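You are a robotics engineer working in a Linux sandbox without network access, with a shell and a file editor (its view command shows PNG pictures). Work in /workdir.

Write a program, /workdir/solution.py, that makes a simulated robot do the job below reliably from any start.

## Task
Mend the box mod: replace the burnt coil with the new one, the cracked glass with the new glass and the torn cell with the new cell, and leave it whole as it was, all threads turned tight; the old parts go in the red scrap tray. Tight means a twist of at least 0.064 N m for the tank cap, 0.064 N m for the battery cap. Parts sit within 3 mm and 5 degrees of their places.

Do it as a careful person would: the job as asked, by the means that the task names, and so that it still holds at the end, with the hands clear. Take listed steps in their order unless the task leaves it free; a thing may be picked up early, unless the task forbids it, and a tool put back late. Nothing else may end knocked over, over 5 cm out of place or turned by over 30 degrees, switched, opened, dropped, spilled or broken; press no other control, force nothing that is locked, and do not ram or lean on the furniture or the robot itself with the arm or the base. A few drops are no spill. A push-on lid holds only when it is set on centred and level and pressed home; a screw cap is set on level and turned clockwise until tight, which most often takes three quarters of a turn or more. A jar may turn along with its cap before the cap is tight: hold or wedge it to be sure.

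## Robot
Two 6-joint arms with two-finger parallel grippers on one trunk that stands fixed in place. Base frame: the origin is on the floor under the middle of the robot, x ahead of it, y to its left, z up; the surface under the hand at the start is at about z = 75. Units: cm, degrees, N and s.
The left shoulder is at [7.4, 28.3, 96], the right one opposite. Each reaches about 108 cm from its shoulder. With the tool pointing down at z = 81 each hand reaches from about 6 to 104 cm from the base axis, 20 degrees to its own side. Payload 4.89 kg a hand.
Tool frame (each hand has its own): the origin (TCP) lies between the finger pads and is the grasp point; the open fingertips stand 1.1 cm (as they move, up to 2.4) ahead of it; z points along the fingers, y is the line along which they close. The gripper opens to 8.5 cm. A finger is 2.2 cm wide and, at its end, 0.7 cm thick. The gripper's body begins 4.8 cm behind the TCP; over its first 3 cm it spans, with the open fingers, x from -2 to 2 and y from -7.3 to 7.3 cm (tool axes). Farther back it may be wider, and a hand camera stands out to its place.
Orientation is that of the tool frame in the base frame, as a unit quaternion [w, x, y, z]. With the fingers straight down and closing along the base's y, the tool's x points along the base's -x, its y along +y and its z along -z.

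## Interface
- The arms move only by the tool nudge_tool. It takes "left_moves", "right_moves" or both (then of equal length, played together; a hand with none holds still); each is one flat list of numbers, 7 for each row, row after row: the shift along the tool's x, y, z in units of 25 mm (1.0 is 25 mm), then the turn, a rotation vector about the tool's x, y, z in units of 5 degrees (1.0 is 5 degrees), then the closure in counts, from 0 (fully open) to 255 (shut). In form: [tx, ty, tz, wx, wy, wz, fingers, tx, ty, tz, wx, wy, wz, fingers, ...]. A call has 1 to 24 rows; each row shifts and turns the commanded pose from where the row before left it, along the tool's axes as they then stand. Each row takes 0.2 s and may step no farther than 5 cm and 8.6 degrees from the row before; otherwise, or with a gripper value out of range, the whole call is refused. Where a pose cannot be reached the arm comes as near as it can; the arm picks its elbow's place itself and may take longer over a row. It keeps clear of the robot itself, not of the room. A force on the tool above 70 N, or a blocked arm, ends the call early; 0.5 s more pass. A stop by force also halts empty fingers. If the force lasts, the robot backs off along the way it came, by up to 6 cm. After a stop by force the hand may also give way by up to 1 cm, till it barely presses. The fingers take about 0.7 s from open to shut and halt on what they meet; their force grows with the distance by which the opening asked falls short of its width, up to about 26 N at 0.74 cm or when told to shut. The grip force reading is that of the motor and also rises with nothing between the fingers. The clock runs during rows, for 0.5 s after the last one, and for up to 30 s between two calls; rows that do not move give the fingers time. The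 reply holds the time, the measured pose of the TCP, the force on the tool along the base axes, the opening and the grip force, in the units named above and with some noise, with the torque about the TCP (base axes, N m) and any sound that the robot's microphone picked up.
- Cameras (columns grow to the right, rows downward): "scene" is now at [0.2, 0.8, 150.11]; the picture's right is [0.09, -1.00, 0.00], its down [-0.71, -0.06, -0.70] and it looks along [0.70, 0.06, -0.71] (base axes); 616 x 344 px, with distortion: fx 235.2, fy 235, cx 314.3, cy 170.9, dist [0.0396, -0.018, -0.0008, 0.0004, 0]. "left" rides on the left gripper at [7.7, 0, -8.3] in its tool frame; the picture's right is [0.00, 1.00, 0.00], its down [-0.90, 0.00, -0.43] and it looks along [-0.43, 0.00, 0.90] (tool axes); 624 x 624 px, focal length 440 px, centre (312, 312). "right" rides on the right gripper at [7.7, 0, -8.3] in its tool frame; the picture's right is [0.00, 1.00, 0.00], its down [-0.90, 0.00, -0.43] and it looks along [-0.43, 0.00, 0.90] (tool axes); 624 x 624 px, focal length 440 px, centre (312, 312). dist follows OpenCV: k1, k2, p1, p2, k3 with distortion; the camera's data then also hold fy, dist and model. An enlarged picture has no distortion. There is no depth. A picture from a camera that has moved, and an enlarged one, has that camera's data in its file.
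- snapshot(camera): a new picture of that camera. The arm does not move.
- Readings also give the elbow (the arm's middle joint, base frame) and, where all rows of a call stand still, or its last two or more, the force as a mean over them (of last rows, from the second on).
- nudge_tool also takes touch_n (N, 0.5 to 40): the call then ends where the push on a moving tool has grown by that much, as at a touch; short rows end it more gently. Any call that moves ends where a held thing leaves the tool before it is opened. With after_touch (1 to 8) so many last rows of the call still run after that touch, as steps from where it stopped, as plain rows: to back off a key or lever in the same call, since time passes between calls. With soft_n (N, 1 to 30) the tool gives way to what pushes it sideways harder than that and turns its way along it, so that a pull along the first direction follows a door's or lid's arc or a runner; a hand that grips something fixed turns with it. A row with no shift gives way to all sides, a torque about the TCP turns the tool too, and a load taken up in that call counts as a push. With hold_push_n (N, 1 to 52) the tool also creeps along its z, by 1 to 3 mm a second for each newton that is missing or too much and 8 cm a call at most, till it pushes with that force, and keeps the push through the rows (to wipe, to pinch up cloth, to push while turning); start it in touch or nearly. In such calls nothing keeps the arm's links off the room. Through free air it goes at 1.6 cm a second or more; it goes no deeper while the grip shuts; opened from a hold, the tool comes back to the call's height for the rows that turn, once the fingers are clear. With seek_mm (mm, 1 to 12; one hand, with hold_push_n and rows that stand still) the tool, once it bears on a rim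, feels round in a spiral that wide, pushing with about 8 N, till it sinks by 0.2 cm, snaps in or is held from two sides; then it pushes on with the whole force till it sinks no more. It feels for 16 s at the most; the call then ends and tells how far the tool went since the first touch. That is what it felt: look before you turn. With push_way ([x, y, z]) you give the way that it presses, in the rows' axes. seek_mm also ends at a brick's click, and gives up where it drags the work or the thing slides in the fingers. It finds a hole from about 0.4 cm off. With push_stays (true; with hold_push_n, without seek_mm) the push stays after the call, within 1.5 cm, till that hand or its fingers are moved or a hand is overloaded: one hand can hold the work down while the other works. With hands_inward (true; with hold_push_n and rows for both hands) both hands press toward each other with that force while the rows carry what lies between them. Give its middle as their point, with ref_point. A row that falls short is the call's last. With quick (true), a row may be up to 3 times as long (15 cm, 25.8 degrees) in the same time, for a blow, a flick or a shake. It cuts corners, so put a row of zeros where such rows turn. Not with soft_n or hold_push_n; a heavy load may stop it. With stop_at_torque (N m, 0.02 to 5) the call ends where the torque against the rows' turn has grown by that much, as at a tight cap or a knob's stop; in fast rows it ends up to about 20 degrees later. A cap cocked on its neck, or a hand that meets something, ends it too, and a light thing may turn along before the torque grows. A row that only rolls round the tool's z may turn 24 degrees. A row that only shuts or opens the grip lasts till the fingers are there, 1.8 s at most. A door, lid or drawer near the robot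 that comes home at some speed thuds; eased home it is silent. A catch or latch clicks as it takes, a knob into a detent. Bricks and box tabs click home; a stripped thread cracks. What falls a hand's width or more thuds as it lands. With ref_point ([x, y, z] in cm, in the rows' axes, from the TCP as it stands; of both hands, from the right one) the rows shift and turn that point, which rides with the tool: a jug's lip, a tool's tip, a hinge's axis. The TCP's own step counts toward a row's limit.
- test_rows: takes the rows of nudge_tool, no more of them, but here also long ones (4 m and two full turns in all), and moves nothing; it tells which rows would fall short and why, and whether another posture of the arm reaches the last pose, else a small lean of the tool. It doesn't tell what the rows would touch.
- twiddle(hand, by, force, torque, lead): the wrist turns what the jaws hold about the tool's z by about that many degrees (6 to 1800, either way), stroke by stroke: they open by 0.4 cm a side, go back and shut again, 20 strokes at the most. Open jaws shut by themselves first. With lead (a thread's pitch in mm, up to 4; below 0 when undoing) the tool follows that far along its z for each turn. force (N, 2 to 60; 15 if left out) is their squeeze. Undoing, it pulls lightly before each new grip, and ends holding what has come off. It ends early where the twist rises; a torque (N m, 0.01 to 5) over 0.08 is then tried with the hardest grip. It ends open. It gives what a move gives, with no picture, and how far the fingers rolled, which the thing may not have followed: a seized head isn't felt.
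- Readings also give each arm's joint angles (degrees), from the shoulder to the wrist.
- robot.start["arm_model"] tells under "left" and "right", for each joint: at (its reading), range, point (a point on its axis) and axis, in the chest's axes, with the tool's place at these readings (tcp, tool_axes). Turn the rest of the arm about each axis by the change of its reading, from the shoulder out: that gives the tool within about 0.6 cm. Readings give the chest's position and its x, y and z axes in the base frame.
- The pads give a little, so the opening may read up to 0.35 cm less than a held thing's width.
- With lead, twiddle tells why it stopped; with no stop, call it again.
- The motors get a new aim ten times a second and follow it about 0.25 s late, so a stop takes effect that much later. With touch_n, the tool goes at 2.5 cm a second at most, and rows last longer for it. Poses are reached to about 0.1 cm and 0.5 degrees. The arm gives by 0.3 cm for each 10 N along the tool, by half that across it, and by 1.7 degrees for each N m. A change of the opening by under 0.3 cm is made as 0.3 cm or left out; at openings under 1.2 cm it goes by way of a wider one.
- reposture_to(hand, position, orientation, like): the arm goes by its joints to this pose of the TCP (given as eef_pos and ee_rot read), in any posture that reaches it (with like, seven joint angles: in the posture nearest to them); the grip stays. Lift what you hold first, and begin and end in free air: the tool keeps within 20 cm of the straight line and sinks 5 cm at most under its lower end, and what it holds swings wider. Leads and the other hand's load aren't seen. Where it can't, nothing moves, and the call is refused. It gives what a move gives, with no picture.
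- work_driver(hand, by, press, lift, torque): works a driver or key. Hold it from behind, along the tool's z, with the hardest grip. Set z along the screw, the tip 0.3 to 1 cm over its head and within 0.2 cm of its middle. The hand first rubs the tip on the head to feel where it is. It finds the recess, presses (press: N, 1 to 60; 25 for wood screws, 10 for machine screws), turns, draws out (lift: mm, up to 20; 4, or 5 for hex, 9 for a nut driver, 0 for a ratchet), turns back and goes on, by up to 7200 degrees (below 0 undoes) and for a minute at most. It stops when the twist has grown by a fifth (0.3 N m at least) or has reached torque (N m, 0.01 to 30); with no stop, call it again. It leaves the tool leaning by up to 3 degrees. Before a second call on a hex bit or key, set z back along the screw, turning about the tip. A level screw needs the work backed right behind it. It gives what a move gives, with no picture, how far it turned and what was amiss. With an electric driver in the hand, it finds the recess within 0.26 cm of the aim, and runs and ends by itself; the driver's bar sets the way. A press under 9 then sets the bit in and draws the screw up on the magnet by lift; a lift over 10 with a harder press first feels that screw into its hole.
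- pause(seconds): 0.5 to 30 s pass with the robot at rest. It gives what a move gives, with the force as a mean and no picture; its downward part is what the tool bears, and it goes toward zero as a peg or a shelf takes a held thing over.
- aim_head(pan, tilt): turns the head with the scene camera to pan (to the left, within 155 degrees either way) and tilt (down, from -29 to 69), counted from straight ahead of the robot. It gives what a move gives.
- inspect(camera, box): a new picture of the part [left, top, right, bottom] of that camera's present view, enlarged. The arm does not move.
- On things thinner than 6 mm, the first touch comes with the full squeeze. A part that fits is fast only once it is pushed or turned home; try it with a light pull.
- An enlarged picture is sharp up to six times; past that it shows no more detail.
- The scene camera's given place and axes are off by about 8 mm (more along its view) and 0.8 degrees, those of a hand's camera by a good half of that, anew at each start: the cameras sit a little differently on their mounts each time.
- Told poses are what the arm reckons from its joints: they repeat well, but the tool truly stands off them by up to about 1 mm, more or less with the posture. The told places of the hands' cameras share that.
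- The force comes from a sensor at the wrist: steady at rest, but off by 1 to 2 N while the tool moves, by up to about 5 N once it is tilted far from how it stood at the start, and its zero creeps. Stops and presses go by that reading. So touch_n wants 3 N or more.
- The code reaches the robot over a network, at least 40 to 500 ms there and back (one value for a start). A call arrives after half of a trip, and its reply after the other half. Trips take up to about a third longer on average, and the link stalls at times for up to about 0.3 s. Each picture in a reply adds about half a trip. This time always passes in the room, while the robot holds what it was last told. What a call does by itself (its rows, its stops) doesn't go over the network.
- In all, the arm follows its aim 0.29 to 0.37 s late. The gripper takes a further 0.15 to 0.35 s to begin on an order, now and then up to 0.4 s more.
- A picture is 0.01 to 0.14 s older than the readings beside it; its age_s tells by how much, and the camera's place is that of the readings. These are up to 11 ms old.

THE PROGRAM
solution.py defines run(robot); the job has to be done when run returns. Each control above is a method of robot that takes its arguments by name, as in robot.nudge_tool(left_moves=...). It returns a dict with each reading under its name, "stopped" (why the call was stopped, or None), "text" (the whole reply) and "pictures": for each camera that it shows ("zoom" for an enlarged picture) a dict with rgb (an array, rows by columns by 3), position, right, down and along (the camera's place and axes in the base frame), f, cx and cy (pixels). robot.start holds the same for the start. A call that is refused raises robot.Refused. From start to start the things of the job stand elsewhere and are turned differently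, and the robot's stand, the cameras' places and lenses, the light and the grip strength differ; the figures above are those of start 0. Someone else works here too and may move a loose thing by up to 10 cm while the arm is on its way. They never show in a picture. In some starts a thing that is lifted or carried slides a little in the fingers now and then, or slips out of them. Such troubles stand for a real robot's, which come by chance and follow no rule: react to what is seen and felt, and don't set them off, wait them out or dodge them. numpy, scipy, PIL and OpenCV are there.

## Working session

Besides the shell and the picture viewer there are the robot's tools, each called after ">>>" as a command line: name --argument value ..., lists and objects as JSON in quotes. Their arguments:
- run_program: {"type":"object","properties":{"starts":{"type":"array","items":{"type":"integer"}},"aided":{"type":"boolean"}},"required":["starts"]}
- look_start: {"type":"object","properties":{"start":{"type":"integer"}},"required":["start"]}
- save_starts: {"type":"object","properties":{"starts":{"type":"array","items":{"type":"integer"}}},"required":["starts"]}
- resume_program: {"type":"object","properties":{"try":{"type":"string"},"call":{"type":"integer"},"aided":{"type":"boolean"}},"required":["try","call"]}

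Start 0 reads:
time_s: 0.0
left_eef_pos: [64.67, 34.38, 109.98]
left_ee_rot: [0.0, 0.0, 1.0, 0.0]
left_contact_force: [0.0, 0.0, 0.0]
left_ft_torque: [0.0, 0.0, 0.0]
left_grip_width: 8.51
left_grasp_force: 0.1
left_joint angles: [-5.7, 11.6, 0.0, 83.4, 95.1, 90.0, -5.7]
left_elbow: [14.6, 42.2, 137.59]
right_eef_pos: [63.46, -18.91, 105.03]
right_ee_rot: [0.0, 0.0, 1.0, 0.0]
right_contact_force: [0.0, 0.0, 0.0]
right_ft_torque: [0.0, 0.0, 0.0]
right_grip_width: 8.51
right_grasp_force: 0.1
right_joint angles: [9.4, 16.4, 0.0, 84.7, 101.1, 90.0, 9.4]
right_elbow: [17.69, -39.3, 136.8]
chest position: [0.0, 0.0, 96.0]
chest axes: [[1.0, -0.0002, 0.0], [0.0002, 1.0, 0.0], [0.0, 0.0, 1.0]]
head pan, tilt: [5.1, 45.3]
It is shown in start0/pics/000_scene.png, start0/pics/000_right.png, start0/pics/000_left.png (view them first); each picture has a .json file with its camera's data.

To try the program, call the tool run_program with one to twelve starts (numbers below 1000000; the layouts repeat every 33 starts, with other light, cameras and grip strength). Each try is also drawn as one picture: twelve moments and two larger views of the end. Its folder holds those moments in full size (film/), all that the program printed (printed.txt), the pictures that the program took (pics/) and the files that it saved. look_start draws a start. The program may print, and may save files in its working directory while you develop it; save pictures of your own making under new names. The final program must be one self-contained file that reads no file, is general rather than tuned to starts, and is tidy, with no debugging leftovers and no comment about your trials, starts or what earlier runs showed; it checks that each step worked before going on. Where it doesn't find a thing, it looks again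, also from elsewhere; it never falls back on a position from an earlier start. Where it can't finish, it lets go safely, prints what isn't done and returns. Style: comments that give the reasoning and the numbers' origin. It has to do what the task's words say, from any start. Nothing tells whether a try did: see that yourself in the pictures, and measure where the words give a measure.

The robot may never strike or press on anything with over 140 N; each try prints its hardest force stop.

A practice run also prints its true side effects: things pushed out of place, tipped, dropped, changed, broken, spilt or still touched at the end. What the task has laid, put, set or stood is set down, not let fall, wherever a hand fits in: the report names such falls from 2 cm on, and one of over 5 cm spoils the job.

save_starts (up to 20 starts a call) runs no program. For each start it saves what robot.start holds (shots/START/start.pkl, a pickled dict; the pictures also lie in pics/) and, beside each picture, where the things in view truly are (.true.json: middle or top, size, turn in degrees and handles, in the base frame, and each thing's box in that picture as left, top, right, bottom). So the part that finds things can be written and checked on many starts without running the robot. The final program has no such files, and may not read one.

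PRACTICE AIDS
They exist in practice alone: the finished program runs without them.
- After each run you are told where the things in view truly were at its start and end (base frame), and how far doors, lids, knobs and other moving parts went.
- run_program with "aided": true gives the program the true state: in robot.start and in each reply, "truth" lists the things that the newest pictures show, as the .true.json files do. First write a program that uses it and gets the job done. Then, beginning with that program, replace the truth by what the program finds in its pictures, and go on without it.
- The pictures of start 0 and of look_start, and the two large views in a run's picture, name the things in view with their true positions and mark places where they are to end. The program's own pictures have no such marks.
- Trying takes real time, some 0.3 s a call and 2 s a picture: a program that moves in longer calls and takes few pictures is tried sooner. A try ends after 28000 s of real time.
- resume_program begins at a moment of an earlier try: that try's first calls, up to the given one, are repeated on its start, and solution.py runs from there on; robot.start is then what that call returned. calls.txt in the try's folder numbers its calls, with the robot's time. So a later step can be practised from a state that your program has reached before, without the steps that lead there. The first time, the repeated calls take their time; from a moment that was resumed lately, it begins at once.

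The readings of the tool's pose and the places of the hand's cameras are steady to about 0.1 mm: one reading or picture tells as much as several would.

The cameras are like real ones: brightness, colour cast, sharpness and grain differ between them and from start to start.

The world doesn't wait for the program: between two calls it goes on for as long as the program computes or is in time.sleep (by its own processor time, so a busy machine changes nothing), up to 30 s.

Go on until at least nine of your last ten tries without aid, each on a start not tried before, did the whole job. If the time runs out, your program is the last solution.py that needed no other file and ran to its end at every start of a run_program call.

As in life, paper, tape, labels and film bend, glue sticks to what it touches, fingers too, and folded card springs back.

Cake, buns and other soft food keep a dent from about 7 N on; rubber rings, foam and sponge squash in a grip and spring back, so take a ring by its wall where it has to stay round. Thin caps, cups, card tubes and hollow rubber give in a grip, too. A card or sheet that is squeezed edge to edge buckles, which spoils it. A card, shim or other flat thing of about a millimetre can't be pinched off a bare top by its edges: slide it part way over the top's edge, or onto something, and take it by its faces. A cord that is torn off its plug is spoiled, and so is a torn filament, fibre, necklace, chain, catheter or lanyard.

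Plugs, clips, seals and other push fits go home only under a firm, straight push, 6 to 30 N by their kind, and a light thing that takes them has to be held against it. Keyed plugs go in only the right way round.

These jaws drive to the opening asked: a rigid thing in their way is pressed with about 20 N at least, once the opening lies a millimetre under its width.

```bash
cd /workdir && ls -laR . | head -50 && cat start0/pics/*.json; nproc; free -g; python3 -c "import cv2, numpy, scipy; print(cv2.__version__, numpy.__version__, scipy.__version__)"; python3 --version
```

```text
.:
total 16
drwxr-xr-x  4 agent agent 4096 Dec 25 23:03 .
drwxr-xr-x 22 root  root  4096 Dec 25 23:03 ..
drwxr-xr-x  2 agent agent 4096 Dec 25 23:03 pics
drwxr-xr-x  3 agent agent 4096 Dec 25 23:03 start0

./pics:
total 8
drwxr-xr-x 2 agent agent 4096 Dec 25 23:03 .
drwxr-xr-x 4 agent agent 4096 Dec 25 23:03 ..

./start0:
total 12
drwxr-xr-x 3 agent agent 4096 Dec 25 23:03 .
drwxr-xr-x 4 agent agent 4096 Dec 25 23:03 ..
drwxr-xr-x 2 agent agent 4096 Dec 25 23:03 pics

./start0/pics:
total 1396
drwxr-xr-x 2 agent agent   4096 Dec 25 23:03 .
drwxr-xr-x 3 agent agent   4096 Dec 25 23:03 ..
-rw-r--r-- 1 agent agent    193 Jan  1  1970 000_left.json
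-rw-r--r-- 1 agent agent 496555 Jan  1  1970 000_left.png
-rw-r--r-- 1 agent agent    196 Jan  1  1970 000_right.json
-rw-r--r-- 1 agent agent 586987 Jan  1  1970 000_right.png
-rw-r--r-- 1 agent agent    269 Jan  1  1970 000_scene.json
-rw-r--r-- 1 agent agent 318355 Jan  1  1970 000_scene.png
{"position": [56.99, 34.28, 118.3], "right": [0.0013, 1.0, -0.0003], "down": [0.9022, -0.001, 0.4312], "along": [0.4312, -0.0009, -0.9022], "f": 440.3, "cx": 312.0, "cy": 312.0, "age_s": 0.051}{"position": [55.83, -18.94, 113.34], "right": [0.0013, 1.0, -0.0006], "down": [0.9023, -0.0009, 0.4312], "along": [0.4312, -0.0011, -0.9023], "f": 440.3, "cx": 312.0, "cy": 312.0, "age_s": 0.037}{"position": [0.2, 0.8, 150.11], "right": [0.0894, -0.996, 0.0], "down": [-0.7083, -0.0636, -0.7031], "along": [0.7003, 0.0629, -0.7111], "f": 235.2, "cx": 314.3, "cy": 170.9, "fy": 235.0, "dist": [0.0396, -0.018, -0.0008, 0.0004, 0], "model": "radial", "age_s": 0.021}2
               total        used        free      shared  buff/cache   available
Mem:               3           0           3           0           0           3
Swap:              0           0           0
4.12.0 2.3.5 1.16.1
Python 3.13.15
```

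View /workdir/start0/pics/000_scene.png

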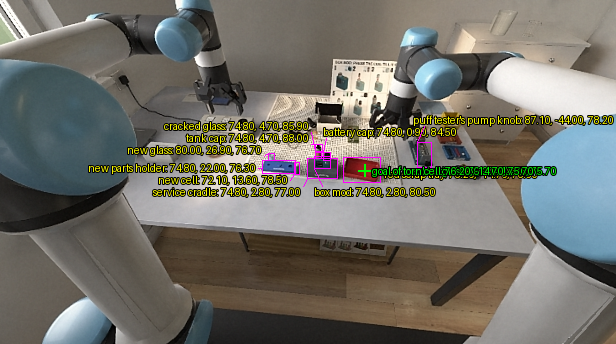

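View /workdir/start0/pics/000_right.png

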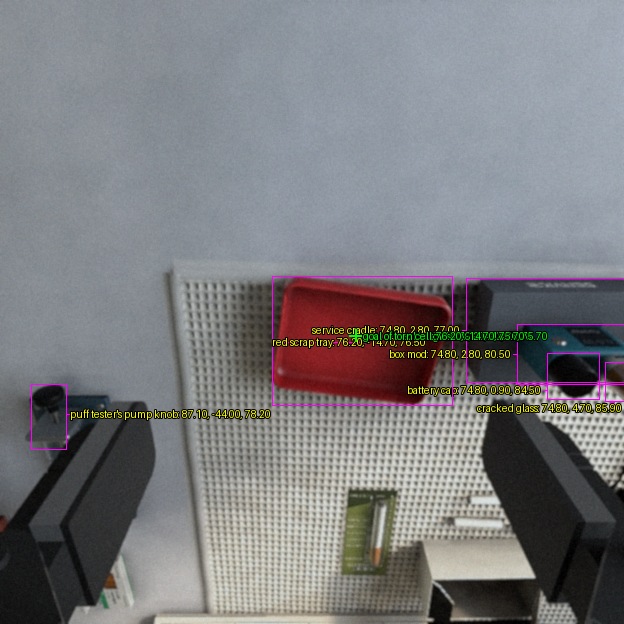

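View /workdir/start0/pics/000_left.png

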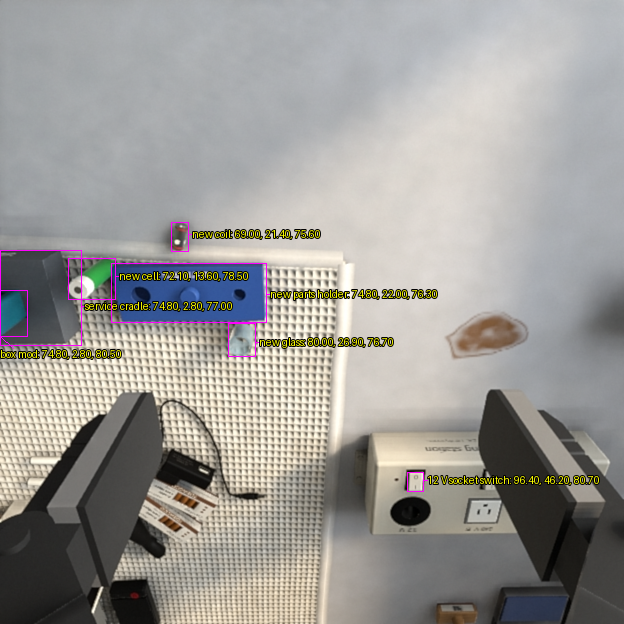

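>>> save_starts --starts '[0,1,2,3,4,5,6,7,8,9,10,11,12,13,14,15,16,17,18,19]'

```text
shots/0: start.pkl, pics/000_scene.true.json, pics/000_right.true.json, pics/000_left.true.json
shots/1: start.pkl, pics/000_scene.true.json, pics/000_right.true.json, pics/000_left.true.json
shots/2: start.pkl, pics/000_scene.true.json, pics/000_right.true.json, pics/000_left.true.json
shots/3: start.pkl, pics/000_scene.true.json, pics/000_right.true.json, pics/000_left.true.json
shots/4: start.pkl, pics/000_scene.true.json, pics/000_right.true.json, pics/000_left.true.json
shots/5: start.pkl, pics/000_scene.true.json, pics/000_right.true.json, pics/000_left.true.json
shots/6: start.pkl, pics/000_scene.true.json, pics/000_right.true.json, pics/000_left.true.json
shots/7: start.pkl, pics/000_scene.true.json, pics/000_right.true.json, pics/000_left.true.json
shots/8: start.pkl, pics/000_scene.true.json, pics/000_right.true.json, pics/000_left.true.json
shots/9: start.pkl, pics/000_scene.true.json, pics/000_right.true.json, pics/000_left.true.json
shots/10: start.pkl, pics/000_scene.true.json, pics/000_right.true.json, pics/000_left.true.json
shots/11: start.pkl, pics/000_scene.true.json, pics/000_right.true.json, pics/000_left.true.json
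shots/12: start.pkl, pics/000_scene.true.json, pics/000_right.true.json, pics/000_left.true.json
shots/13: start.pkl, pics/000_scene.true.json, pics/000_right.true.json, pics/000_left.true.json
shots/14: start.pkl, pics/000_scene.true.json, pics/000_right.true.json, pics/000_left.true.json
shots/15: start.pkl, pics/000_scene.true.json, pics/000_right.true.json, pics/000_left.true.json
shots/16: start.pkl, pics/000_scene.true.json, pics/000_right.true.json, pics/000_left.true.json
shots/17: start.pkl, pics/000_scene.true.json, pics/000_right.true.json, pics/000_left.true.json
shots/18: start.pkl, pics/000_scene.true.json, pics/000_right.true.json, pics/000_left.true.json
shots/19: start.pkl, pics/000_scene.true.json, pics/000_right.true.json, pics/000_left.true.json
```

```bash
cd /workdir && ls -R shots | head -30; cat shots/0/pics/*true.json shots/0/*.true.json 2>/dev/null
```

```text
shots:
0
1
10
11
12
13
14
15
16
17
18
19
2
3
4
5
6
7
8
9

shots/0:
pics
start.pkl

shots/0/pics:
000_left.json
000_left.png
000_left.true.json
{"time_s": 0.0, "things": [{"name": "new glass", "centre": [80.0, 26.9, 76.7], "size": [2.5, 2.5, 2.8], "yaw": -86.0, "tilt": 0, "foot_top_z": [75.3, 78.1], "box": [228, 323, 255, 356]}, {"name": "new cell", "centre": [72.1, 13.6, 78.5], "size": [1.8, 1.8, 6.5], "yaw": 78.0, "tilt": 0, "foot_top_z": [75.3, 81.8], "box": [68, 258, 115, 299]}, {"name": "new coil", "centre": [69.0, 21.4, 75.6], "size": [1.2, 1.2, 2.6], "yaw": -19.0, "tilt": 90, "foot_top_z": [75.0, 76.2], "box": [171, 222, 188, 251]}, {"name": "tank cap", "centre": [74.8, 4.7, 88.0], "size": [2.5, 2.5, 3.8], "yaw": -90.0, "tilt": 0, "foot_top_z": [86.1, 89.9]}, {"name": "battery cap", "centre": [74.8, 0.9, 84.5], "size": [2.7, 2.7, 2.3], "yaw": -90.0, "tilt": 0, "foot_top_z": [83.3,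 85.6]}, {"name": "cracked glass", "centre": [74.8, 4.7, 85.9], "size": [2.5, 2.5, 2.8], "yaw": -90.0, "tilt": 0, "foot_top_z": [84.5, 87.3]}, {"name": "scrap tray", "top": [76.2, -14.7, 75.7], "size": [14.4, 10.4], "yaw": -99.0}, {"name": "red scrap tray", "centre": [76.2, -14.7, 76.5], "size": [15.0, 11.0, 2.5], "yaw": -99.0, "tilt": 0, "foot_top_z": [75.3, 77.8]}, {"name": "box mod", "centre": [74.8, 2.8, 80.5], "size": [6.8, 3.0, 8.8], "yaw": -90.0, "tilt": 0, "foot_top_z": [76.1, 84.9], "box": [0, 290, 27, 336]}, {"name": "service cradle", "centre": [74.8, 2.8, 77.0], "size": [13.0, 9.0, 3.4], "yaw": -90.0, "tilt": 0, "foot_top_z": [75.3, 78.7], "box": [0, 250, 81, 345]}, {"name": "new parts holder", "centre": [74.8, 22.0, 76.3], "size": [15.0, 6.0, 2.1], "yaw": -90.0, "tilt": 0, "foot_top_z": [75.3, 77.4], "box": [111, 263, 266, 322]}, {"name": "puff tester's pump knob", "centre": [87.1, -44.0, 78.2], "handles": [[80.9, -44.0, 78.2]], "moves": "slides", "axis": [-1.0, 0.0, 0.0], "now": -0.0, "shut_open": [0.0, 7.8]}, {"name": "12 V socket switch", "centre": [96.4, 46.2, 80.7], "handles": [[96.3, 46.2, 81.1]], "moves": "turns", "axis": [0.0, 1.0, 0.0], "pivot": [96.4, 46.2, 80.7], "now": -12.0, "shut_open": [-12.0, 12.0], "box": [407, 472, 423, 491]}]}{"time_s": 0.0, "things": [{"name": "new glass", "centre": [80.0, 26.9, 76.7], "size": [2.5, 2.5, 2.8], "yaw": -86.0, "tilt": 0, "foot_top_z": [75.3, 78.1]}, {"name": "new cell", "centre": [72.1, 13.6, 78.5], "size": [1.8, 1.8, 6.5], "yaw": 78.0, "tilt": 0, "foot_top_z": [75.3, 81.8]}, {"name": "new coil", "centre": [69.0, 21.4, 75.6], "size": [1.2, 1.2, 2.6], "yaw": -19.0, "tilt": 90, "foot_top_z": [75.0, 76.2]}, {"name": "tank cap", "centre": [74.8, 4.7, 88.0], "size": [2.5, 2.5, 3.8], "yaw": -90.0, "tilt": 0, "foot_top_z":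 [86.1, 89.9]}, {"name": "battery cap", "centre": [74.8, 0.9, 84.5], "size": [2.7, 2.7, 2.3], "yaw": -90.0, "tilt": 0, "foot_top_z": [83.3, 85.6], "box": [547, 353, 599, 399]}, {"name": "cracked glass", "centre": [74.8, 4.7, 85.9], "size": [2.5, 2.5, 2.8], "yaw": -90.0, "tilt": 0, "foot_top_z": [84.5, 87.3], "box": [605, 362, 624, 401]}, {"name": "scrap tray", "top": [76.2, -14.7, 75.7], "size": [14.4, 10.4], "yaw": -99.0}, {"name": "red scrap tray", "centre": [76.2, -14.7, 76.5], "size": [15.0, 11.0, 2.5], "yaw": -99.0, "tilt": 0, "foot_top_z": [75.3, 77.8], "box": [272, 276, 452, 405]}, {"name": "box mod", "centre": [74.8, 2.8, 80.5], "size": [6.8, 3.0, 8.8], "yaw": -90.0, "tilt": 0, "foot_top_z": [76.1, 84.9], "box": [517, 324, 624, 384]}, {"name": "service cradle", "centre": [74.8, 2.8, 77.0], "size": [13.0, 9.0, 3.4], "yaw": -90.0, "tilt": 0, "foot_top_z": [75.3, 78.7], "box": [466, 278, 624, 382]}, {"name": "new parts holder", "centre": [74.8, 22.0, 76.3], "size": [15.0, 6.0, 2.1], "yaw": -90.0, "tilt": 0, "foot_top_z": [75.3, 77.4]}, {"name": "puff tester's pump knob", "centre": [87.1, -44.0, 78.2], "handles": [[80.9, -44.0, 78.2]], "moves": "slides", "axis": [-1.0, 0.0, 0.0], "now": -0.0, "shut_open": [0.0, 7.8], "box": [31, 384, 66, 449]}, {"name": "12 V socket switch", "centre": [96.4, 46.2, 80.7], "handles": [[96.3, 46.2, 81.1]], "moves": "turns", "axis": [0.0, 1.0, 0.0], "pivot": [96.4, 46.2, 80.7], "now": -12.0, "shut_open": [-12.0, 12.0]}]}{"time_s": 0.0, "things": [{"name": "new glass", "centre": [80.0, 26.9, 76.7], "size": [2.5, 2.5, 2.8], "yaw": -86.0, "tilt": 0, "foot_top_z": [75.3, 78.1], "box": [268, 153, 274, 160]}, {"name": "new cell", "centre": [72.1, 13.6, 78.5], "size": [1.8, 1.8, 6.5], "yaw": 78.0, "tilt": 0, "foot_top_z": [75.3, 81.8], "box": [294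, 162, 299, 174]}, {"name": "new coil", "centre": [69.0, 21.4, 75.6], "size": [1.2, 1.2, 2.6], "yaw": -19.0, "tilt": 90, "foot_top_z": [75.0, 76.2]}, {"name": "tank cap", "centre": [74.8, 4.7, 88.0], "size": [2.5, 2.5, 3.8], "yaw": -90.0, "tilt": 0, "foot_top_z": [86.1, 89.9], "box": [315, 144, 322, 152]}, {"name": "battery cap", "centre": [74.8, 0.9, 84.5], "size": [2.7, 2.7, 2.3], "yaw": -90.0, "tilt": 0, "foot_top_z": [83.3, 85.6], "box": [323, 152, 330, 160]}, {"name": "cracked glass", "centre": [74.8, 4.7, 85.9], "size": [2.5, 2.5, 2.8], "yaw": -90.0, "tilt": 0, "foot_top_z": [84.5, 87.3], "box": [315, 151, 321, 158]}, {"name": "scrap tray", "top": [76.2, -14.7, 75.7], "size": [14.4, 10.4], "yaw": -99.0}, {"name": "red scrap tray", "centre": [76.2, -14.7, 76.5], "size": [15.0, 11.0, 2.5], "yaw": -99.0, "tilt": 0, "foot_top_z": [75.3, 77.8], "box": [343, 157, 380, 182]}, {"name": "box mod", "centre": [74.8, 2.8, 80.5], "size": [6.8, 3.0, 8.8], "yaw": -90.0, "tilt": 0, "foot_top_z": [76.1, 84.9], "box": [314, 156, 330, 168]}, {"name": "service cradle", "centre": [74.8, 2.8, 77.0], "size": [13.0, 9.0, 3.4], "yaw": -90.0, "tilt": 0, "foot_top_z": [75.3, 78.7], "box": [307, 158, 337, 178]}, {"name": "new parts holder", "centre": [74.8, 22.0, 76.3], "size": [15.0, 6.0, 2.1], "yaw": -90.0, "tilt": 0, "foot_top_z": [75.3, 77.4], "box": [262, 160, 295, 173]}, {"name": "puff tester's pump knob", "centre": [87.1, -44.0, 78.2], "handles": [[80.9, -44.0, 78.2]], "moves": "slides", "axis": [-1.0, 0.0, 0.0], "now": -0.0, "shut_open": [0.0, 7.8], "box": [417, 142, 431, 167]}, {"name": "12 V socket switch", "centre": [96.4, 46.2, 80.7], "handles": [[96.3, 46.2, 81.1]], "moves": "turns", "axis": [0.0, 1.0, 0.0], "pivot": [96.4, 46.2, 80.7], "now": -12.0, "shut_open": [-12.0, 12.0]}]}
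```

```bash
cd /workdir && cat > summ.py <<'E'
import json,sys,pickle
for s in sorted(int(x) for x in __import__('os').listdir('shots')):
    d={}
    for c in ['scene','left','right']:
        for t in json.load(open(f'shots/{s}/pics/000_{c}.true.json'))['things']:
            d[t['name']]=t
    st=pickle.load(open(f'shots/{s}/start.pkl','rb'))
    print('---',s, st['left_eef_pos'], st['right_eef_pos'], st.get('head pan, tilt'))
    for n,t in d.items():
        if 'size' in t and 'centre' in t: print('   ',n.ljust(18),t['centre'],t['size'],t['yaw'],t['tilt'],t['foot_top_z'])
E
python3 summ.py; python3 -c "
import pickle
st=pickle.load(open('shots/0/start.pkl','rb'))
for k,v in st.items():
    if k!='pictures': print(repr(k),v)
print({k:{a:(b if a!='rgb' else b.shape) for a,b in v.items()} for k,v in st['pictures'].items()})
"
```

```text
--- 0 [64.67, 34.38, 109.98] [63.46, -18.91, 105.03] [5.1, 45.3]
    new glass          [80.0, 26.9, 76.7] [2.5, 2.5, 2.8] -86.0 0 [75.3, 78.1]
    new cell           [72.1, 13.6, 78.5] [1.8, 1.8, 6.5] 78.0 0 [75.3, 81.8]
    new coil           [69.0, 21.4, 75.6] [1.2, 1.2, 2.6] -19.0 90 [75.0, 76.2]
    tank cap           [74.8, 4.7, 88.0] [2.5, 2.5, 3.8] -90.0 0 [86.1, 89.9]
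    battery cap        [74.8, 0.9, 84.5] [2.7, 2.7, 2.3] -90.0 0 [83.3, 85.6]
    cracked glass      [74.8, 4.7, 85.9] [2.5, 2.5, 2.8] -90.0 0 [84.5, 87.3]
    red scrap tray     [76.2, -14.7, 76.5] [15.0, 11.0, 2.5] -99.0 0 [75.3, 77.8]
    box mod            [74.8, 2.8, 80.5] [6.8, 3.0, 8.8] -90.0 0 [76.1, 84.9]
    service cradle     [74.8, 2.8, 77.0] [13.0, 9.0, 3.4] -90.0 0 [75.3, 78.7]
    new parts holder   [74.8, 22.0, 76.3] [15.0, 6.0, 2.1] -90.0 0 [75.3, 77.4]
--- 1 [57.41, 29.74, 112.42] [57.34, -16.41, 112.95] [5.7, 41.5]
    new glass          [77.0, 10.9, 76.6] [2.5, 2.5, 2.8] -1.0 90 [75.1, 78.0]
    new cell           [73.9, 30.2, 78.2] [1.8, 1.8, 6.5] 28.0 0 [75.0, 81.5]
    new coil           [85.7, 22.1, 75.9] [1.2, 1.2, 2.6] -107.0 90 [75.3, 76.5]
    tank cap           [79.8, 4.7, 88.0] [2.5, 2.5, 3.8] -90.0 0 [86.1, 89.9]
    battery cap        [79.8, 0.9, 84.5] [2.7, 2.7, 2.3] -90.0 0 [83.3, 85.6]
    cracked glass      [79.8, 4.7, 85.9] [2.5, 2.5, 2.8] -90.0 0 [84.5, 87.3]
    new parts holder   [79.8, 22.0, 76.3] [15.0, 6.0, 2.1] -90.0 0 [75.3, 77.4]
    red scrap tray     [81.6, -15.4, 76.5] [15.0, 11.0, 2.5] -90.0 0 [75.3, 77.8]
    box mod            [79.8, 2.8, 80.5] [6.8, 3.0, 8.8] -90.0 0 [76.1, 84.9]
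--- 2 [51.9, 21.19, 104.75] [63.97, -29.74, 105.78] [-2.1, 40.1]
    new glass          [89.9, 19.1, 76.7] [2.5, 2.5, 2.8] -165.0 0 [75.3, 78.1]
    new cell           [79.0, 28.8, 78.2] [1.8, 1.8, 6.5] -58.0 0 [75.0, 81.5]
    new coil           [78.9, 18.0, 75.6] [1.2, 1.2, 2.6] 166.0 90 [75.0, 76.2]
    tank cap           [84.8, 4.7, 88.0] [2.5, 2.5, 3.8] -90.0 0 [86.1, 89.9]
    battery cap        [84.8, 0.9, 84.5] [2.7, 2.7, 2.3] -90.0 0 [83.3, 85.6]
    cracked glass      [84.8, 4.7, 85.9] [2.5, 2.5, 2.8] -90.0 0 [84.5, 87.3]
    red scrap tray     [86.6, -20.0, 76.5] [15.0, 11.0, 2.5] -103.0 0 [75.3, 77.8]
    new parts holder   [86.0, 24.7, 76.3] [15.0, 6.0, 2.1] -94.0 0 [75.3, 77.4]
--- 3 [53.43, 26.48, 105.1] [58.07, -25.38, 108.72] [-5.2, 43.9]
    new glass          [79.6, 15.0, 78.1] [2.5, 2.5, 2.8] 73.0 0 [76.7, 79.5]
    new cell           [71.1, 19.8, 75.9] [1.8, 1.8, 6.5] 90.0 90 [74.6, 77.2]
    new coil           [85.6, 23.9, 75.9] [1.2, 1.2, 2.6] -161.0 90 [75.3, 76.5]
    tank cap           [79.8, 4.7, 88.0] [2.5, 2.5, 3.8] -90.0 0 [86.1, 89.9]
    battery cap        [79.8, 0.9, 84.5] [2.7, 2.7, 2.3] -90.0 0 [83.3, 85.6]
    cracked glass      [79.8, 4.7, 85.9] [2.5, 2.5, 2.8] -90.0 0 [84.5, 87.3]
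    new parts holder   [79.8, 22.0, 76.3] [15.0, 6.0, 2.1] -90.0 0 [75.3, 77.4]
    red scrap tray     [83.9, -19.7, 76.5] [15.0, 11.0, 2.5] -70.0 0 [75.3, 77.8]
    box mod            [79.8, 2.8, 80.5] [6.8, 3.0, 8.8] -90.0 0 [76.1, 84.9]
--- 4 [58.39, 21.67, 112.32] [52.29, -20.17, 111.78] [-1.8, 42.9]
    new glass          [73.4, 20.4, 76.2] [2.5, 2.5, 2.8] -87.0 90 [74.4, 78.0]
    new cell           [74.0, 13.0, 78.2] [1.8, 1.8, 6.5] 79.0 0 [75.0, 81.5]
    new coil           [85.2, 20.3, 75.9] [1.2, 1.2, 2.6] -33.0 90 [75.3, 76.5]
    tank cap           [79.8, -0.3, 88.0] [2.5, 2.5, 3.8] -90.0 0 [86.1, 89.9]
    battery cap        [79.8, -4.1, 84.5] [2.7, 2.7, 2.3] -90.0 0 [83.3, 85.6]
    cracked glass      [79.8, -0.3, 85.9] [2.5, 2.5, 2.8] -90.0 0 [84.5, 87.3]
    new parts holder   [79.8, 17.0, 76.3] [15.0, 6.0, 2.1] -90.0 0 [75.3, 77.4]
--- 5 [64.74, 29.57, 110.99] [54.05, -31.41, 106.43] [-8.6, 45.0]
    new glass          [86.1, 4.7, 76.6] [2.5, 2.5, 2.8] -92.0 90 [75.0, 78.1]
    new cell           [74.4, 14.5, 78.2] [1.8, 1.8, 6.5] -166.0 0 [75.0, 81.5]
    new coil           [74.3, 24.0, 75.6] [1.2, 1.2, 2.6] 103.0 90 [75.0, 76.3]
    tank cap           [79.8, -5.3, 88.0] [2.5, 2.5, 3.8] -90.0 0 [86.1, 89.9]
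    battery cap        [79.8, -9.1, 84.5] [2.7, 2.7, 2.3] -90.0 0 [83.3, 85.6]
    cracked glass      [79.8, -5.3, 85.9] [2.5, 2.5, 2.8] -90.0 0 [84.5, 87.3]
    new parts holder   [79.8, 12.0, 76.3] [15.0, 6.0, 2.1] -90.0 0 [75.3, 77.4]
    red scrap tray     [84.4, -29.3, 76.5] [15.0, 11.0, 2.5] -128.0 0 [75.3, 77.8]
    box mod            [79.8, -7.2, 80.5] [6.8, 3.0, 8.8] -90.0 0 [76.1, 84.9]
--- 6 [53.84, 15.69, 109.64] [54.8, -27.23, 112.82] [-10.1, 39.9]
    new glass          [85.5, 3.4, 76.7] [2.5, 2.5, 2.8] -43.0 0 [75.3, 78.1]
    new cell           [82.2, -1.4, 78.5] [1.8, 1.8, 6.5] -54.0 0 [75.3, 81.8]
    new coil           [85.1, 13.3, 75.9] [1.2, 1.2, 2.6] 2.0 90 [75.3, 76.5]
    tank cap           [79.8, -10.3, 88.0] [2.5, 2.5, 3.8] -90.0 0 [86.1, 89.9]
    battery cap        [79.8, -14.1, 84.5] [2.7, 2.7, 2.3] -90.0 0 [83.3, 85.6]
    cracked glass      [79.8, -10.3, 85.9] [2.5, 2.5, 2.8] -90.0 0 [84.5, 87.3]
    new parts holder   [79.8, 7.0, 76.3] [15.0, 6.0, 2.1] -90.0 0 [75.3, 77.4]
    box mod            [79.8, -12.2, 80.5] [6.8, 3.0, 8.8] -90.0 0 [76.1, 84.9]
--- 7 [52.38, 32.89, 107.37] [54.25, -14.02, 107.51] [7.9, 42.2]
    new glass          [83.8, 21.4, 78.1] [2.5, 2.5, 2.8] -31.0 0 [76.7, 79.5]
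    new cell           [71.3, 20.0, 75.9] [1.8, 1.8, 6.5] 83.0 90 [75.0, 76.8]
    new coil           [74.2, 26.9, 75.6] [1.2, 1.2, 2.6] -73.0 90 [75.0, 76.2]
    tank cap           [79.8, 9.7, 88.0] [2.5, 2.5, 3.8] -90.0 0 [86.1, 89.9]
    battery cap        [79.8, 5.9, 84.5] [2.7, 2.7, 2.3] -90.0 0 [83.3, 85.6]
    cracked glass      [79.8, 9.7, 85.9] [2.5, 2.5, 2.8] -90.0 0 [84.5, 87.3]
    new parts holder   [81.7, 27.1, 76.3] [15.0, 6.0, 2.1] -89.0 0 [75.3, 77.4]
    box mod            [79.8, 7.8, 80.5] [6.8, 3.0, 8.8] -90.0 0 [76.1, 84.9]
    red scrap tray     [84.9, -9.2, 76.5] [15.0, 11.0, 2.5] -109.0 0 [75.3, 77.8]
--- 8 [62.37, 32.02, 106.66] [54.08, -14.82, 106.45] [4.5, 39.3]
    new glass          [79.8, 31.6, 76.4] [2.5, 2.5, 2.8] 148.0 0 [75.0, 77.8]
    new cell           [90.6, 32.5, 78.5] [1.8, 1.8, 6.5] -15.0 0 [75.3, 81.8]
    new coil           [93.4, 10.4, 75.9] [1.2, 1.2, 2.6] -19.0 90 [75.3, 76.5]
    tank cap           [84.8, 9.7, 88.0] [2.5, 2.5, 3.8] -90.0 0 [86.1, 89.9]
    battery cap        [84.8, 5.9, 84.5] [2.7, 2.7, 2.3] -90.0 0 [83.3, 85.6]
    cracked glass      [84.8, 9.7, 85.9] [2.5, 2.5, 2.8] -90.0 0 [84.5, 87.3]
    new parts holder   [84.8, 27.0, 76.3] [15.0, 6.0, 2.1] -90.0 0 [75.3, 77.4]
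    box mod            [84.8, 7.8, 80.5] [6.8, 3.0, 8.8] -90.0 0 [76.1, 84.9]
    service cradle     [84.8, 7.8, 77.0] [13.0, 9.0, 3.4] -90.0 0 [75.3, 78.7]
--- 9 [54.64, 12.53, 106.86] [63.16, -27.35, 110.94] [-9.5, 40.2]
    new glass          [82.8, 14.1, 78.1] [2.5, 2.5, 2.8] 66.0 0 [76.7, 79.5]
    new cell           [90.7, 12.6, 78.5] [1.8, 1.8, 6.5] 149.0 0 [75.3, 81.8]
    new coil           [89.3, 1.7, 75.9] [1.2, 1.2, 2.6] 85.0 90 [75.2, 76.6]
    tank cap           [84.8, -10.3, 88.0] [2.5, 2.5, 3.8] -90.0 0 [86.1, 89.9]
    battery cap        [84.8, -14.1, 84.5] [2.7, 2.7, 2.3] -90.0 0 [83.3, 85.6]
    cracked glass      [84.8, -10.3, 85.9] [2.5, 2.5, 2.8] -90.0 0 [84.5, 87.3]
    box mod            [84.8, -12.2, 80.5] [6.8, 3.0, 8.8] -90.0 0 [76.1, 84.9]
    red scrap tray     [87.4, -29.6, 76.5] [15.0, 11.0, 2.5] -109.0 0 [75.3, 77.8]
    service cradle     [84.8, -12.2, 77.0] [13.0, 9.0, 3.4] -90.0 0 [75.3, 78.7]
    new parts holder   [84.8, 7.0, 76.3] [15.0, 6.0, 2.1] -90.0 0 [75.3, 77.4]
--- 10 [52.98, 18.12, 108.83] [53.11, -26.71, 107.32] [0.8, 40.8]
    new glass          [90.3, 6.4, 76.7] [2.5, 2.5, 2.8] -119.0 0 [75.3, 78.1]
    new cell           [79.0, 18.6, 78.2] [1.8, 1.8, 6.5] -40.0 0 [75.0, 81.5]
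    new coil           [78.4, 12.5, 75.6] [1.2, 1.2, 2.6] -1.0 90 [74.8, 76.4]
    tank cap           [84.8, -5.3, 88.0] [2.5, 2.5, 3.8] -90.0 0 [86.1, 89.9]
    battery cap        [84.8, -9.1, 84.5] [2.7, 2.7, 2.3] -90.0 0 [83.3, 85.6]
    cracked glass      [84.8, -5.3, 85.9] [2.5, 2.5, 2.8] -90.0 0 [84.5, 87.3]
--- 11 [54.58, 12.66, 110.96] [63.75, -43.14, 108.4] [-4.2, 40.5]
    new glass          [89.7, 6.2, 76.7] [2.5, 2.5, 2.8] -116.0 0 [75.3, 78.1]
    new cell           [76.6, 1.1, 75.9] [1.8, 1.8, 6.5] -93.0 90 [74.6, 77.2]
    new coil           [79.4, 11.9, 75.6] [1.2, 1.2, 2.6] -141.0 90 [74.8, 76.4]
    tank cap           [84.8, -10.3, 88.0] [2.5, 2.5, 3.8] -90.0 0 [86.1, 89.9]
    battery cap        [84.8, -14.1, 84.5] [2.7, 2.7, 2.3] -90.0 0 [83.3, 85.6]
    cracked glass      [84.8, -10.3, 85.9] [2.5, 2.5, 2.8] -90.0 0 [84.5, 87.3]
    red scrap tray     [85.8, -34.1, 76.5] [15.0, 11.0, 2.5] -89.0 0 [75.3, 77.8]
--- 12 [51.41, 22.31, 109.49] [62.36, -24.11, 108.35] [-1.0, 40.3]
    new glass          [90.5, 18.8, 76.7] [2.5, 2.5, 2.8] 32.0 0 [75.3, 78.1]
    new cell           [79.0, 20.1, 78.2] [1.8, 1.8, 6.5] 107.0 0 [75.0, 81.5]
    new coil           [81.1, 27.5, 75.9] [1.2, 1.2, 2.6] 86.0 90 [75.3, 76.5]
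    tank cap           [84.8, 9.7, 88.0] [2.5, 2.5, 3.8] -90.0 0 [86.1, 89.9]
    battery cap        [84.8, 5.9, 84.5] [2.7, 2.7, 2.3] -90.0 0 [83.3, 85.6]
    cracked glass      [84.8, 9.7, 85.9] [2.5, 2.5, 2.8] -90.0 0 [84.5, 87.3]
    red scrap tray     [92.0, -14.8, 76.5] [15.0, 11.0, 2.5] -87.0 0 [75.3, 77.8]
--- 13 [53.5, 16.65, 107.28] [59.75, -20.56, 105.03] [-1.2, 41.4]
    new glass          [84.1, 9.6, 76.7] [2.5, 2.5, 2.8] 14.0 0 [75.3, 78.1]
    new cell           [74.1, 22.1, 78.2] [1.8, 1.8, 6.5] 106.0 0 [75.0, 81.5]
    new coil           [85.6, 22.2, 75.9] [1.2, 1.2, 2.6] 114.0 90 [75.3, 76.5]
    tank cap           [79.8, -0.3, 88.0] [2.5, 2.5, 3.8] -90.0 0 [86.1, 89.9]
    battery cap        [79.8, -4.1, 84.5] [2.7, 2.7, 2.3] -90.0 0 [83.3, 85.6]
    cracked glass      [79.8, -0.3, 85.9] [2.5, 2.5, 2.8] -90.0 0 [84.5, 87.3]
    box mod            [79.8, -2.2, 80.5] [6.8, 3.0, 8.8] -90.0 0 [76.1, 84.9]
    red scrap tray     [84.6, -21.2, 76.5] [15.0, 11.0, 2.5] -108.0 0 [75.3, 77.8]
    service cradle     [79.8, -2.2, 77.0] [13.0, 9.0, 3.4] -90.0 0 [75.3, 78.7]
    new parts holder   [79.8, 17.0, 76.3] [15.0, 6.0, 2.1] -90.0 0 [75.3, 77.4]
--- 14 [52.87, 18.49, 113.9] [50.07, -35.47, 112.62] [-3.4, 40.5]
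    new glass          [92.1, -2.1, 76.5] [2.5, 2.5, 2.8] 56.0 90 [75.0, 78.0]
    new cell           [79.7, 7.4, 78.2] [1.8, 1.8, 6.5] 80.0 0 [75.0, 81.5]
    new coil           [83.7, 15.9, 75.9] [1.2, 1.2, 2.6] -150.0 90 [75.3, 76.5]
    tank cap           [84.8, -10.3, 88.0] [2.5, 2.5, 3.8] -90.0 0 [86.1, 89.9]
    battery cap        [84.8, -14.1, 84.5] [2.7, 2.7, 2.3] -90.0 0 [83.3, 85.6]
    cracked glass      [84.8, -10.3, 85.9] [2.5, 2.5, 2.8] -90.0 0 [84.5, 87.3]
--- 15 [62.05, 23.69, 107.38] [54.33, -31.29, 109.31] [6.5, 34.4]
    new glass          [85.3, 19.3, 76.7] [2.5, 2.5, 2.8] 51.0 0 [75.3, 78.1]
    new cell           [74.4, 13.0, 78.2] [1.8, 1.8, 6.5] -130.0 0 [75.0, 81.5]
    new coil           [74.1, 3.3, 75.6] [1.2, 1.2, 2.6] 138.0 90 [74.8, 76.4]
    tank cap           [79.8, -5.3, 88.0] [2.5, 2.5, 3.8] -90.0 0 [86.1, 89.9]
    battery cap        [79.8, -9.1, 84.5] [2.7, 2.7, 2.3] -90.0 0 [83.3, 85.6]
    cracked glass      [79.8, -5.3, 85.9] [2.5, 2.5, 2.8] -90.0 0 [84.5, 87.3]
    new parts holder   [79.8, 12.0, 76.3] [15.0, 6.0, 2.1] -90.0 0 [75.3, 77.4]
    box mod            [79.8, -7.2, 80.5] [6.8, 3.0, 8.8] -90.0 0 [76.1, 84.9]
--- 16 [53.8, 15.6, 106.28] [58.74, -29.98, 105.05] [-10.3, 40.3]
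    new glass          [85.8, 15.8, 76.6] [2.5, 2.5, 2.8] 35.0 12 [74.9, 78.3]
    new cell           [84.6, 5.3, 78.2] [1.8, 1.8, 6.5] 20.0 0 [75.0, 81.5]
    new coil           [91.9, -1.7, 75.9] [1.2, 1.2, 2.6] 165.0 90 [75.3, 76.5]
    tank cap           [89.8, -10.3, 88.0] [2.5, 2.5, 3.8] -90.0 0 [86.1, 89.9]
    battery cap        [89.8, -14.1, 84.5] [2.7, 2.7, 2.3] -90.0 0 [83.3, 85.6]
    cracked glass      [89.8, -10.3, 85.9] [2.5, 2.5, 2.8] -90.0 0 [84.5, 87.3]
    box mod            [89.8, -12.2, 80.5] [6.8, 3.0, 8.8] -90.0 0 [76.1, 84.9]
    red scrap tray     [92.3, -35.7, 76.5] [15.0, 11.0, 2.5] -88.0 0 [75.3, 77.8]
--- 17 [62.25, 30.54, 107.99] [52.07, -20.65, 113.9] [2.8, 41.6]
    new glass          [91.2, 23.8, 76.5] [2.5, 2.5, 2.8] -95.0 90 [75.0, 78.0]
    new cell           [83.3, 8.0, 78.5] [1.8, 1.8, 6.5] -179.0 0 [75.3, 81.8]
    tank cap           [84.8, -0.3, 88.0] [2.5, 2.5, 3.8] -90.0 0 [86.1, 89.9]
    battery cap        [84.8, -4.1, 84.5] [2.7, 2.7, 2.3] -90.0 0 [83.3, 85.6]
    cracked glass      [84.8, -0.3, 85.9] [2.5, 2.5, 2.8] -90.0 0 [84.5, 87.3]
    new parts holder   [84.8, 17.0, 76.3] [15.0, 6.0, 2.1] -90.0 0 [75.3, 77.4]
--- 18 [55.0, 10.86, 111.68] [48.2, -28.59, 115.25] [-1.8, 38.7]
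    new glass          [84.3, 0.9, 76.4] [2.5, 2.5, 2.8] -152.0 0 [75.0, 77.8]
    new cell           [84.1, 12.2, 78.2] [1.8, 1.8, 6.5] 135.0 0 [75.0, 81.5]
    new coil           [95.0, 11.4, 75.9] [1.2, 1.2, 2.6] -155.0 90 [75.3, 76.5]
    tank cap           [89.8, -10.3, 88.0] [2.5, 2.5, 3.8] -90.0 0 [86.1, 89.9]
    battery cap        [89.8, -14.1, 84.5] [2.7, 2.7, 2.3] -90.0 0 [83.3, 85.6]
    cracked glass      [89.8, -10.3, 85.9] [2.5, 2.5, 2.8] -90.0 0 [84.5, 87.3]
--- 19 [58.31, 25.8, 110.11] [56.96, -19.79, 114.44] [5.4, 42.5]
    new glass          [74.5, 14.8, 76.4] [2.5, 2.5, 2.8] -76.0 0 [75.0, 77.8]
    new cell           [74.7, 26.5, 78.2] [1.8, 1.8, 6.5] 86.0 0 [75.0, 81.5]
    new coil           [80.7, 13.0, 75.9] [1.2, 1.2, 2.6] 161.0 90 [75.3, 76.5]
    tank cap           [79.8, 4.7, 88.0] [2.5, 2.5, 3.8] -90.0 0 [86.1, 89.9]
    battery cap        [79.8, 0.9, 84.5] [2.7, 2.7, 2.3] -90.0 0 [83.3, 85.6]
    cracked glass      [79.8, 4.7, 85.9] [2.5, 2.5, 2.8] -90.0 0 [84.5, 87.3]
    new parts holder   [82.4, 24.1, 76.3] [15.0, 6.0, 2.1] -83.0 0 [75.3, 77.4]
    box mod            [79.8, 2.8, 80.5] [6.8, 3.0, 8.8] -90.0 0 [76.1, 84.9]
'stopped' None
'text' time_s: 0.0
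left_eef_pos: [64.67, 34.38, 109.98]
left_ee_rot: [0.0, 0.0, 1.0, 0.0]
left_contact_force: [0.0, 0.0, 0.0]
left_ft_torque: [0.0, 0.0, 0.0]
left_grip_width: 8.51
left_grasp_force: 0.1
left_joint angles: [-5.7, 11.6, 0.0, 83.4, 95.1, 90.0, -5.7]
left_elbow: [14.6, 42.2, 137.59]
right_eef_pos: [63.46, -18.91, 105.03]
right_ee_rot: [0.0, 0.0, 1.0, 0.0]
right_contact_force: [0.0, 0.0, 0.0]
right_ft_torque: [0.0, 0.0, 0.0]
right_grip_width: 8.51
right_grasp_force: 0.1
right_joint angles: [9.4, 16.4, 0.0, 84.7, 101.1, 90.0, 9.4]
right_elbow: [17.69, -39.3, 136.8]
chest position: [0.0, 0.0, 96.0]
chest axes: [[1.0, -0.0002, 0.0], [0.0002, 1.0, 0.0], [0.0, 0.0, 1.0]]
head pan, tilt: [5.1, 45.3]
'time_s' 0.0
'left_eef_pos' [64.67, 34.38, 109.98]
'left_ee_rot' [0.0, 0.0, 1.0, 0.0]
'left_contact_force' [0.0, 0.0, 0.0]
'left_ft_torque' [0.0, 0.0, 0.0]
'left_grip_width' 8.51
'left_grasp_force' 0.1
'left_joint angles' [-5.7, 11.6, 0.0, 83.4, 95.1, 90.0, -5.7]
'left_elbow' [14.6, 42.2, 137.59]
'right_eef_pos' [63.46, -18.91, 105.03]
'right_ee_rot' [0.0, 0.0, 1.0, 0.0]
'right_contact_force' [0.0, 0.0, 0.0]
'right_ft_torque' [0.0, 0.0, 0.0]
'right_grip_width' 8.51
'right_grasp_force' 0.1
'right_joint angles' [9.4, 16.4, 0.0, 84.7, 101.1, 90.0, 9.4]
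'right_elbow' [17.69, -39.3, 136.8]
'chest position' [0.0, 0.0, 96.0]
'chest axes' [[1.0, -0.0002, 0.0], [0.0002, 1.0, 0.0], [0.0, 0.0, 1.0]]
'head pan, tilt' [5.1, 45.3]
'arm_model' {'left': {'at': [-5.7, 11.62, 0.0, 83.43, 95.07, 89.99, -5.7], 'range': [[-170.0, 170.0], [-95.0, 112.0], [0.0, 0.0], [2.0, 164.0], [-66.0, 273.0], [-170.0, 170.0], [-175.0, 175.0]], 'point': [[6.0, 42.0, 0.0], [7.37, 28.27, 0.0], [7.37, 28.27, 0.0], [14.59, 42.15, 41.63], [53.44, 46.03, 38.18], [54.7, 33.39, 38.18], [64.66, 34.38, 28.18]], 'axis': [[0.0, 0.0, -1.0], [-0.0993, 0.9951, 0.0], [0.0, 0.0, 0.0], [-0.0993, 0.9951, 0.0], [0.0993, -0.9951, 0.0], [0.9951, 0.0993, 0.0003], [-0.0003, 0.0001, 1.0]], 'slides': [False, False, False, False, False, False, False], 'tcp': [64.66, 34.38, 13.98], 'tool_axes': [[-1.0, 0.0, -0.0003], [0.0, 1.0, -0.0001], [0.0003, -0.0001, -1.0]]}, 'right': {'at': [9.41, 16.4, 0.0, 84.7, 101.12, 90.01, 9.42], 'range': [[-170.0, 170.0], [-95.0, 112.0], [0.0, 0.0], [2.0, 164.0], [-66.0, 273.0], [-170.0, 170.0], [-175.0, 175.0]], 'point': [[6.0, -42.0, 0.0], [3.74, -28.39, 0.0], [3.74, -28.39, 0.0], [17.73, -39.35, 40.77], [55.67, -33.05, 33.22], [53.6, -20.53, 33.22], [63.46, -18.89, 23.22]], 'axis': [[0.0, 0.0, 1.0], [-0.1636, 0.9865, 0.0], [0.0, 0.0, 0.0], [-0.1636, 0.9865, 0.0], [0.1636, -0.9865, 0.0], [-0.9865, -0.1636, -0.0002], [0.0002, -0.0001, -1.0]], 'slides': [False, False, False, False, False, False, False], 'tcp': [63.47, -18.89, 9.02], 'tool_axes': [[-1.0, 0.0001, -0.0002], [0.0001, 1.0, -0.0001], [0.0002, -0.0001, -1.0]]}}
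{'scene': {'position': array([  0.2 ,   0.8 , 150.11]), 'right': array([ 0.0894, -0.996 ,  0.    ]), 'down': array([-0.7083, -0.0636, -0.7031]), 'along': array([ 0.7003,  0.0629, -0.7111]), 'f': 235.2, 'cx': 314.3, 'cy': 170.9, 'fy': 235.0, 'dist': array([ 0.0396, -0.018 , -0.0008,  0.0004,  0.    ]), 'model': 'radial', 'age_s': 0.021, 'rgb': (344, 616, 3)}, 'right': {'position': array([ 55.83, -18.94, 113.34]), 'right': array([ 1.3e-03,  1.0e+00, -6.0e-04]), 'down': array([ 9.023e-01, -9.000e-04,  4.312e-01]), 'along': array([ 0.4312, -0.0011, -0.9023]), 'f': 440.3, 'cx': 312.0, 'cy': 312.0, 'age_s': 0.037, 'rgb': (624, 624, 3)}, 'left': {'position': array([ 56.99,  34.28, 118.3 ]), 'right': array([ 1.3e-03,  1.0e+00, -3.0e-04]), 'down': array([ 0.9022, -0.001 ,  0.4312]), 'along': array([ 4.312e-01, -9.000e-04, -9.022e-01]), 'f': 440.3, 'cx': 312.0, 'cy': 312.0, 'age_s': 0.051, 'rgb': (624, 624, 3)}}
```

```bash
cd /workdir && cat > solution.py <<'E'
import numpy as np
from scipy.spatial.transform import Rotation as Rot
from PIL import Image
def pose(r,h):
    q=r[h+'_ee_rot']; return np.array(r[h+'_eef_pos'],float), Rot.from_quat([q[1],q[2],q[3],q[0]]).as_matrix()
def rows_to(p0,R0,p1,R1,g):
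    rv=Rot.from_matrix(R0.T@R1).as_rotvec()
    n=int(max(1,np.ceil(np.linalg.norm(p1-p0)/4.5),np.ceil(np.degrees(np.linalg.norm(rv))/8)))
    out=[];R=R0
    for i in range(n):
        out+=list(R.T@(p1-p0)/n/2.5)+list(np.degrees(rv)/n/5)+[g]
        R=R@Rot.from_rotvec(rv/n).as_matrix()
    return [float(x) for x in out]
D=np.diag([-1.,1,-1])
def run(robot):
    r=robot.start
    robot.inspect(camera='scene',box=[320,50,410,130])
    robot.inspect(camera='scene',box=[290,130,360,190])
    def go(h,p,R):
        nonlocal r
        p0,R0=pose(r,h)
        r=robot.nudge_tool(**{h+'_moves':rows_to(p0,R0,np.array(p,float),R,0)})
        print(r['text'])
        print(list(r['pictures']))
    go('right',[63,-30,110],D)
    go('left',[70,3,100],D)
    robot.inspect(camera='left',box=[212,212,412,412])
    Ry=lambda a:Rot.from_euler('y',a,degrees=True).as_matrix()
    go('left',[66,3,92],Ry(-35)@D)
    robot.inspect(camera='left',box=[212,112,412,312])
    go('left',[90,0,100],Ry(-35)@D)
    go('left',[95,-10,100],Ry(-40)@D)
    go('left',[73,22,92],D)
E
```

```text
(no output)
```

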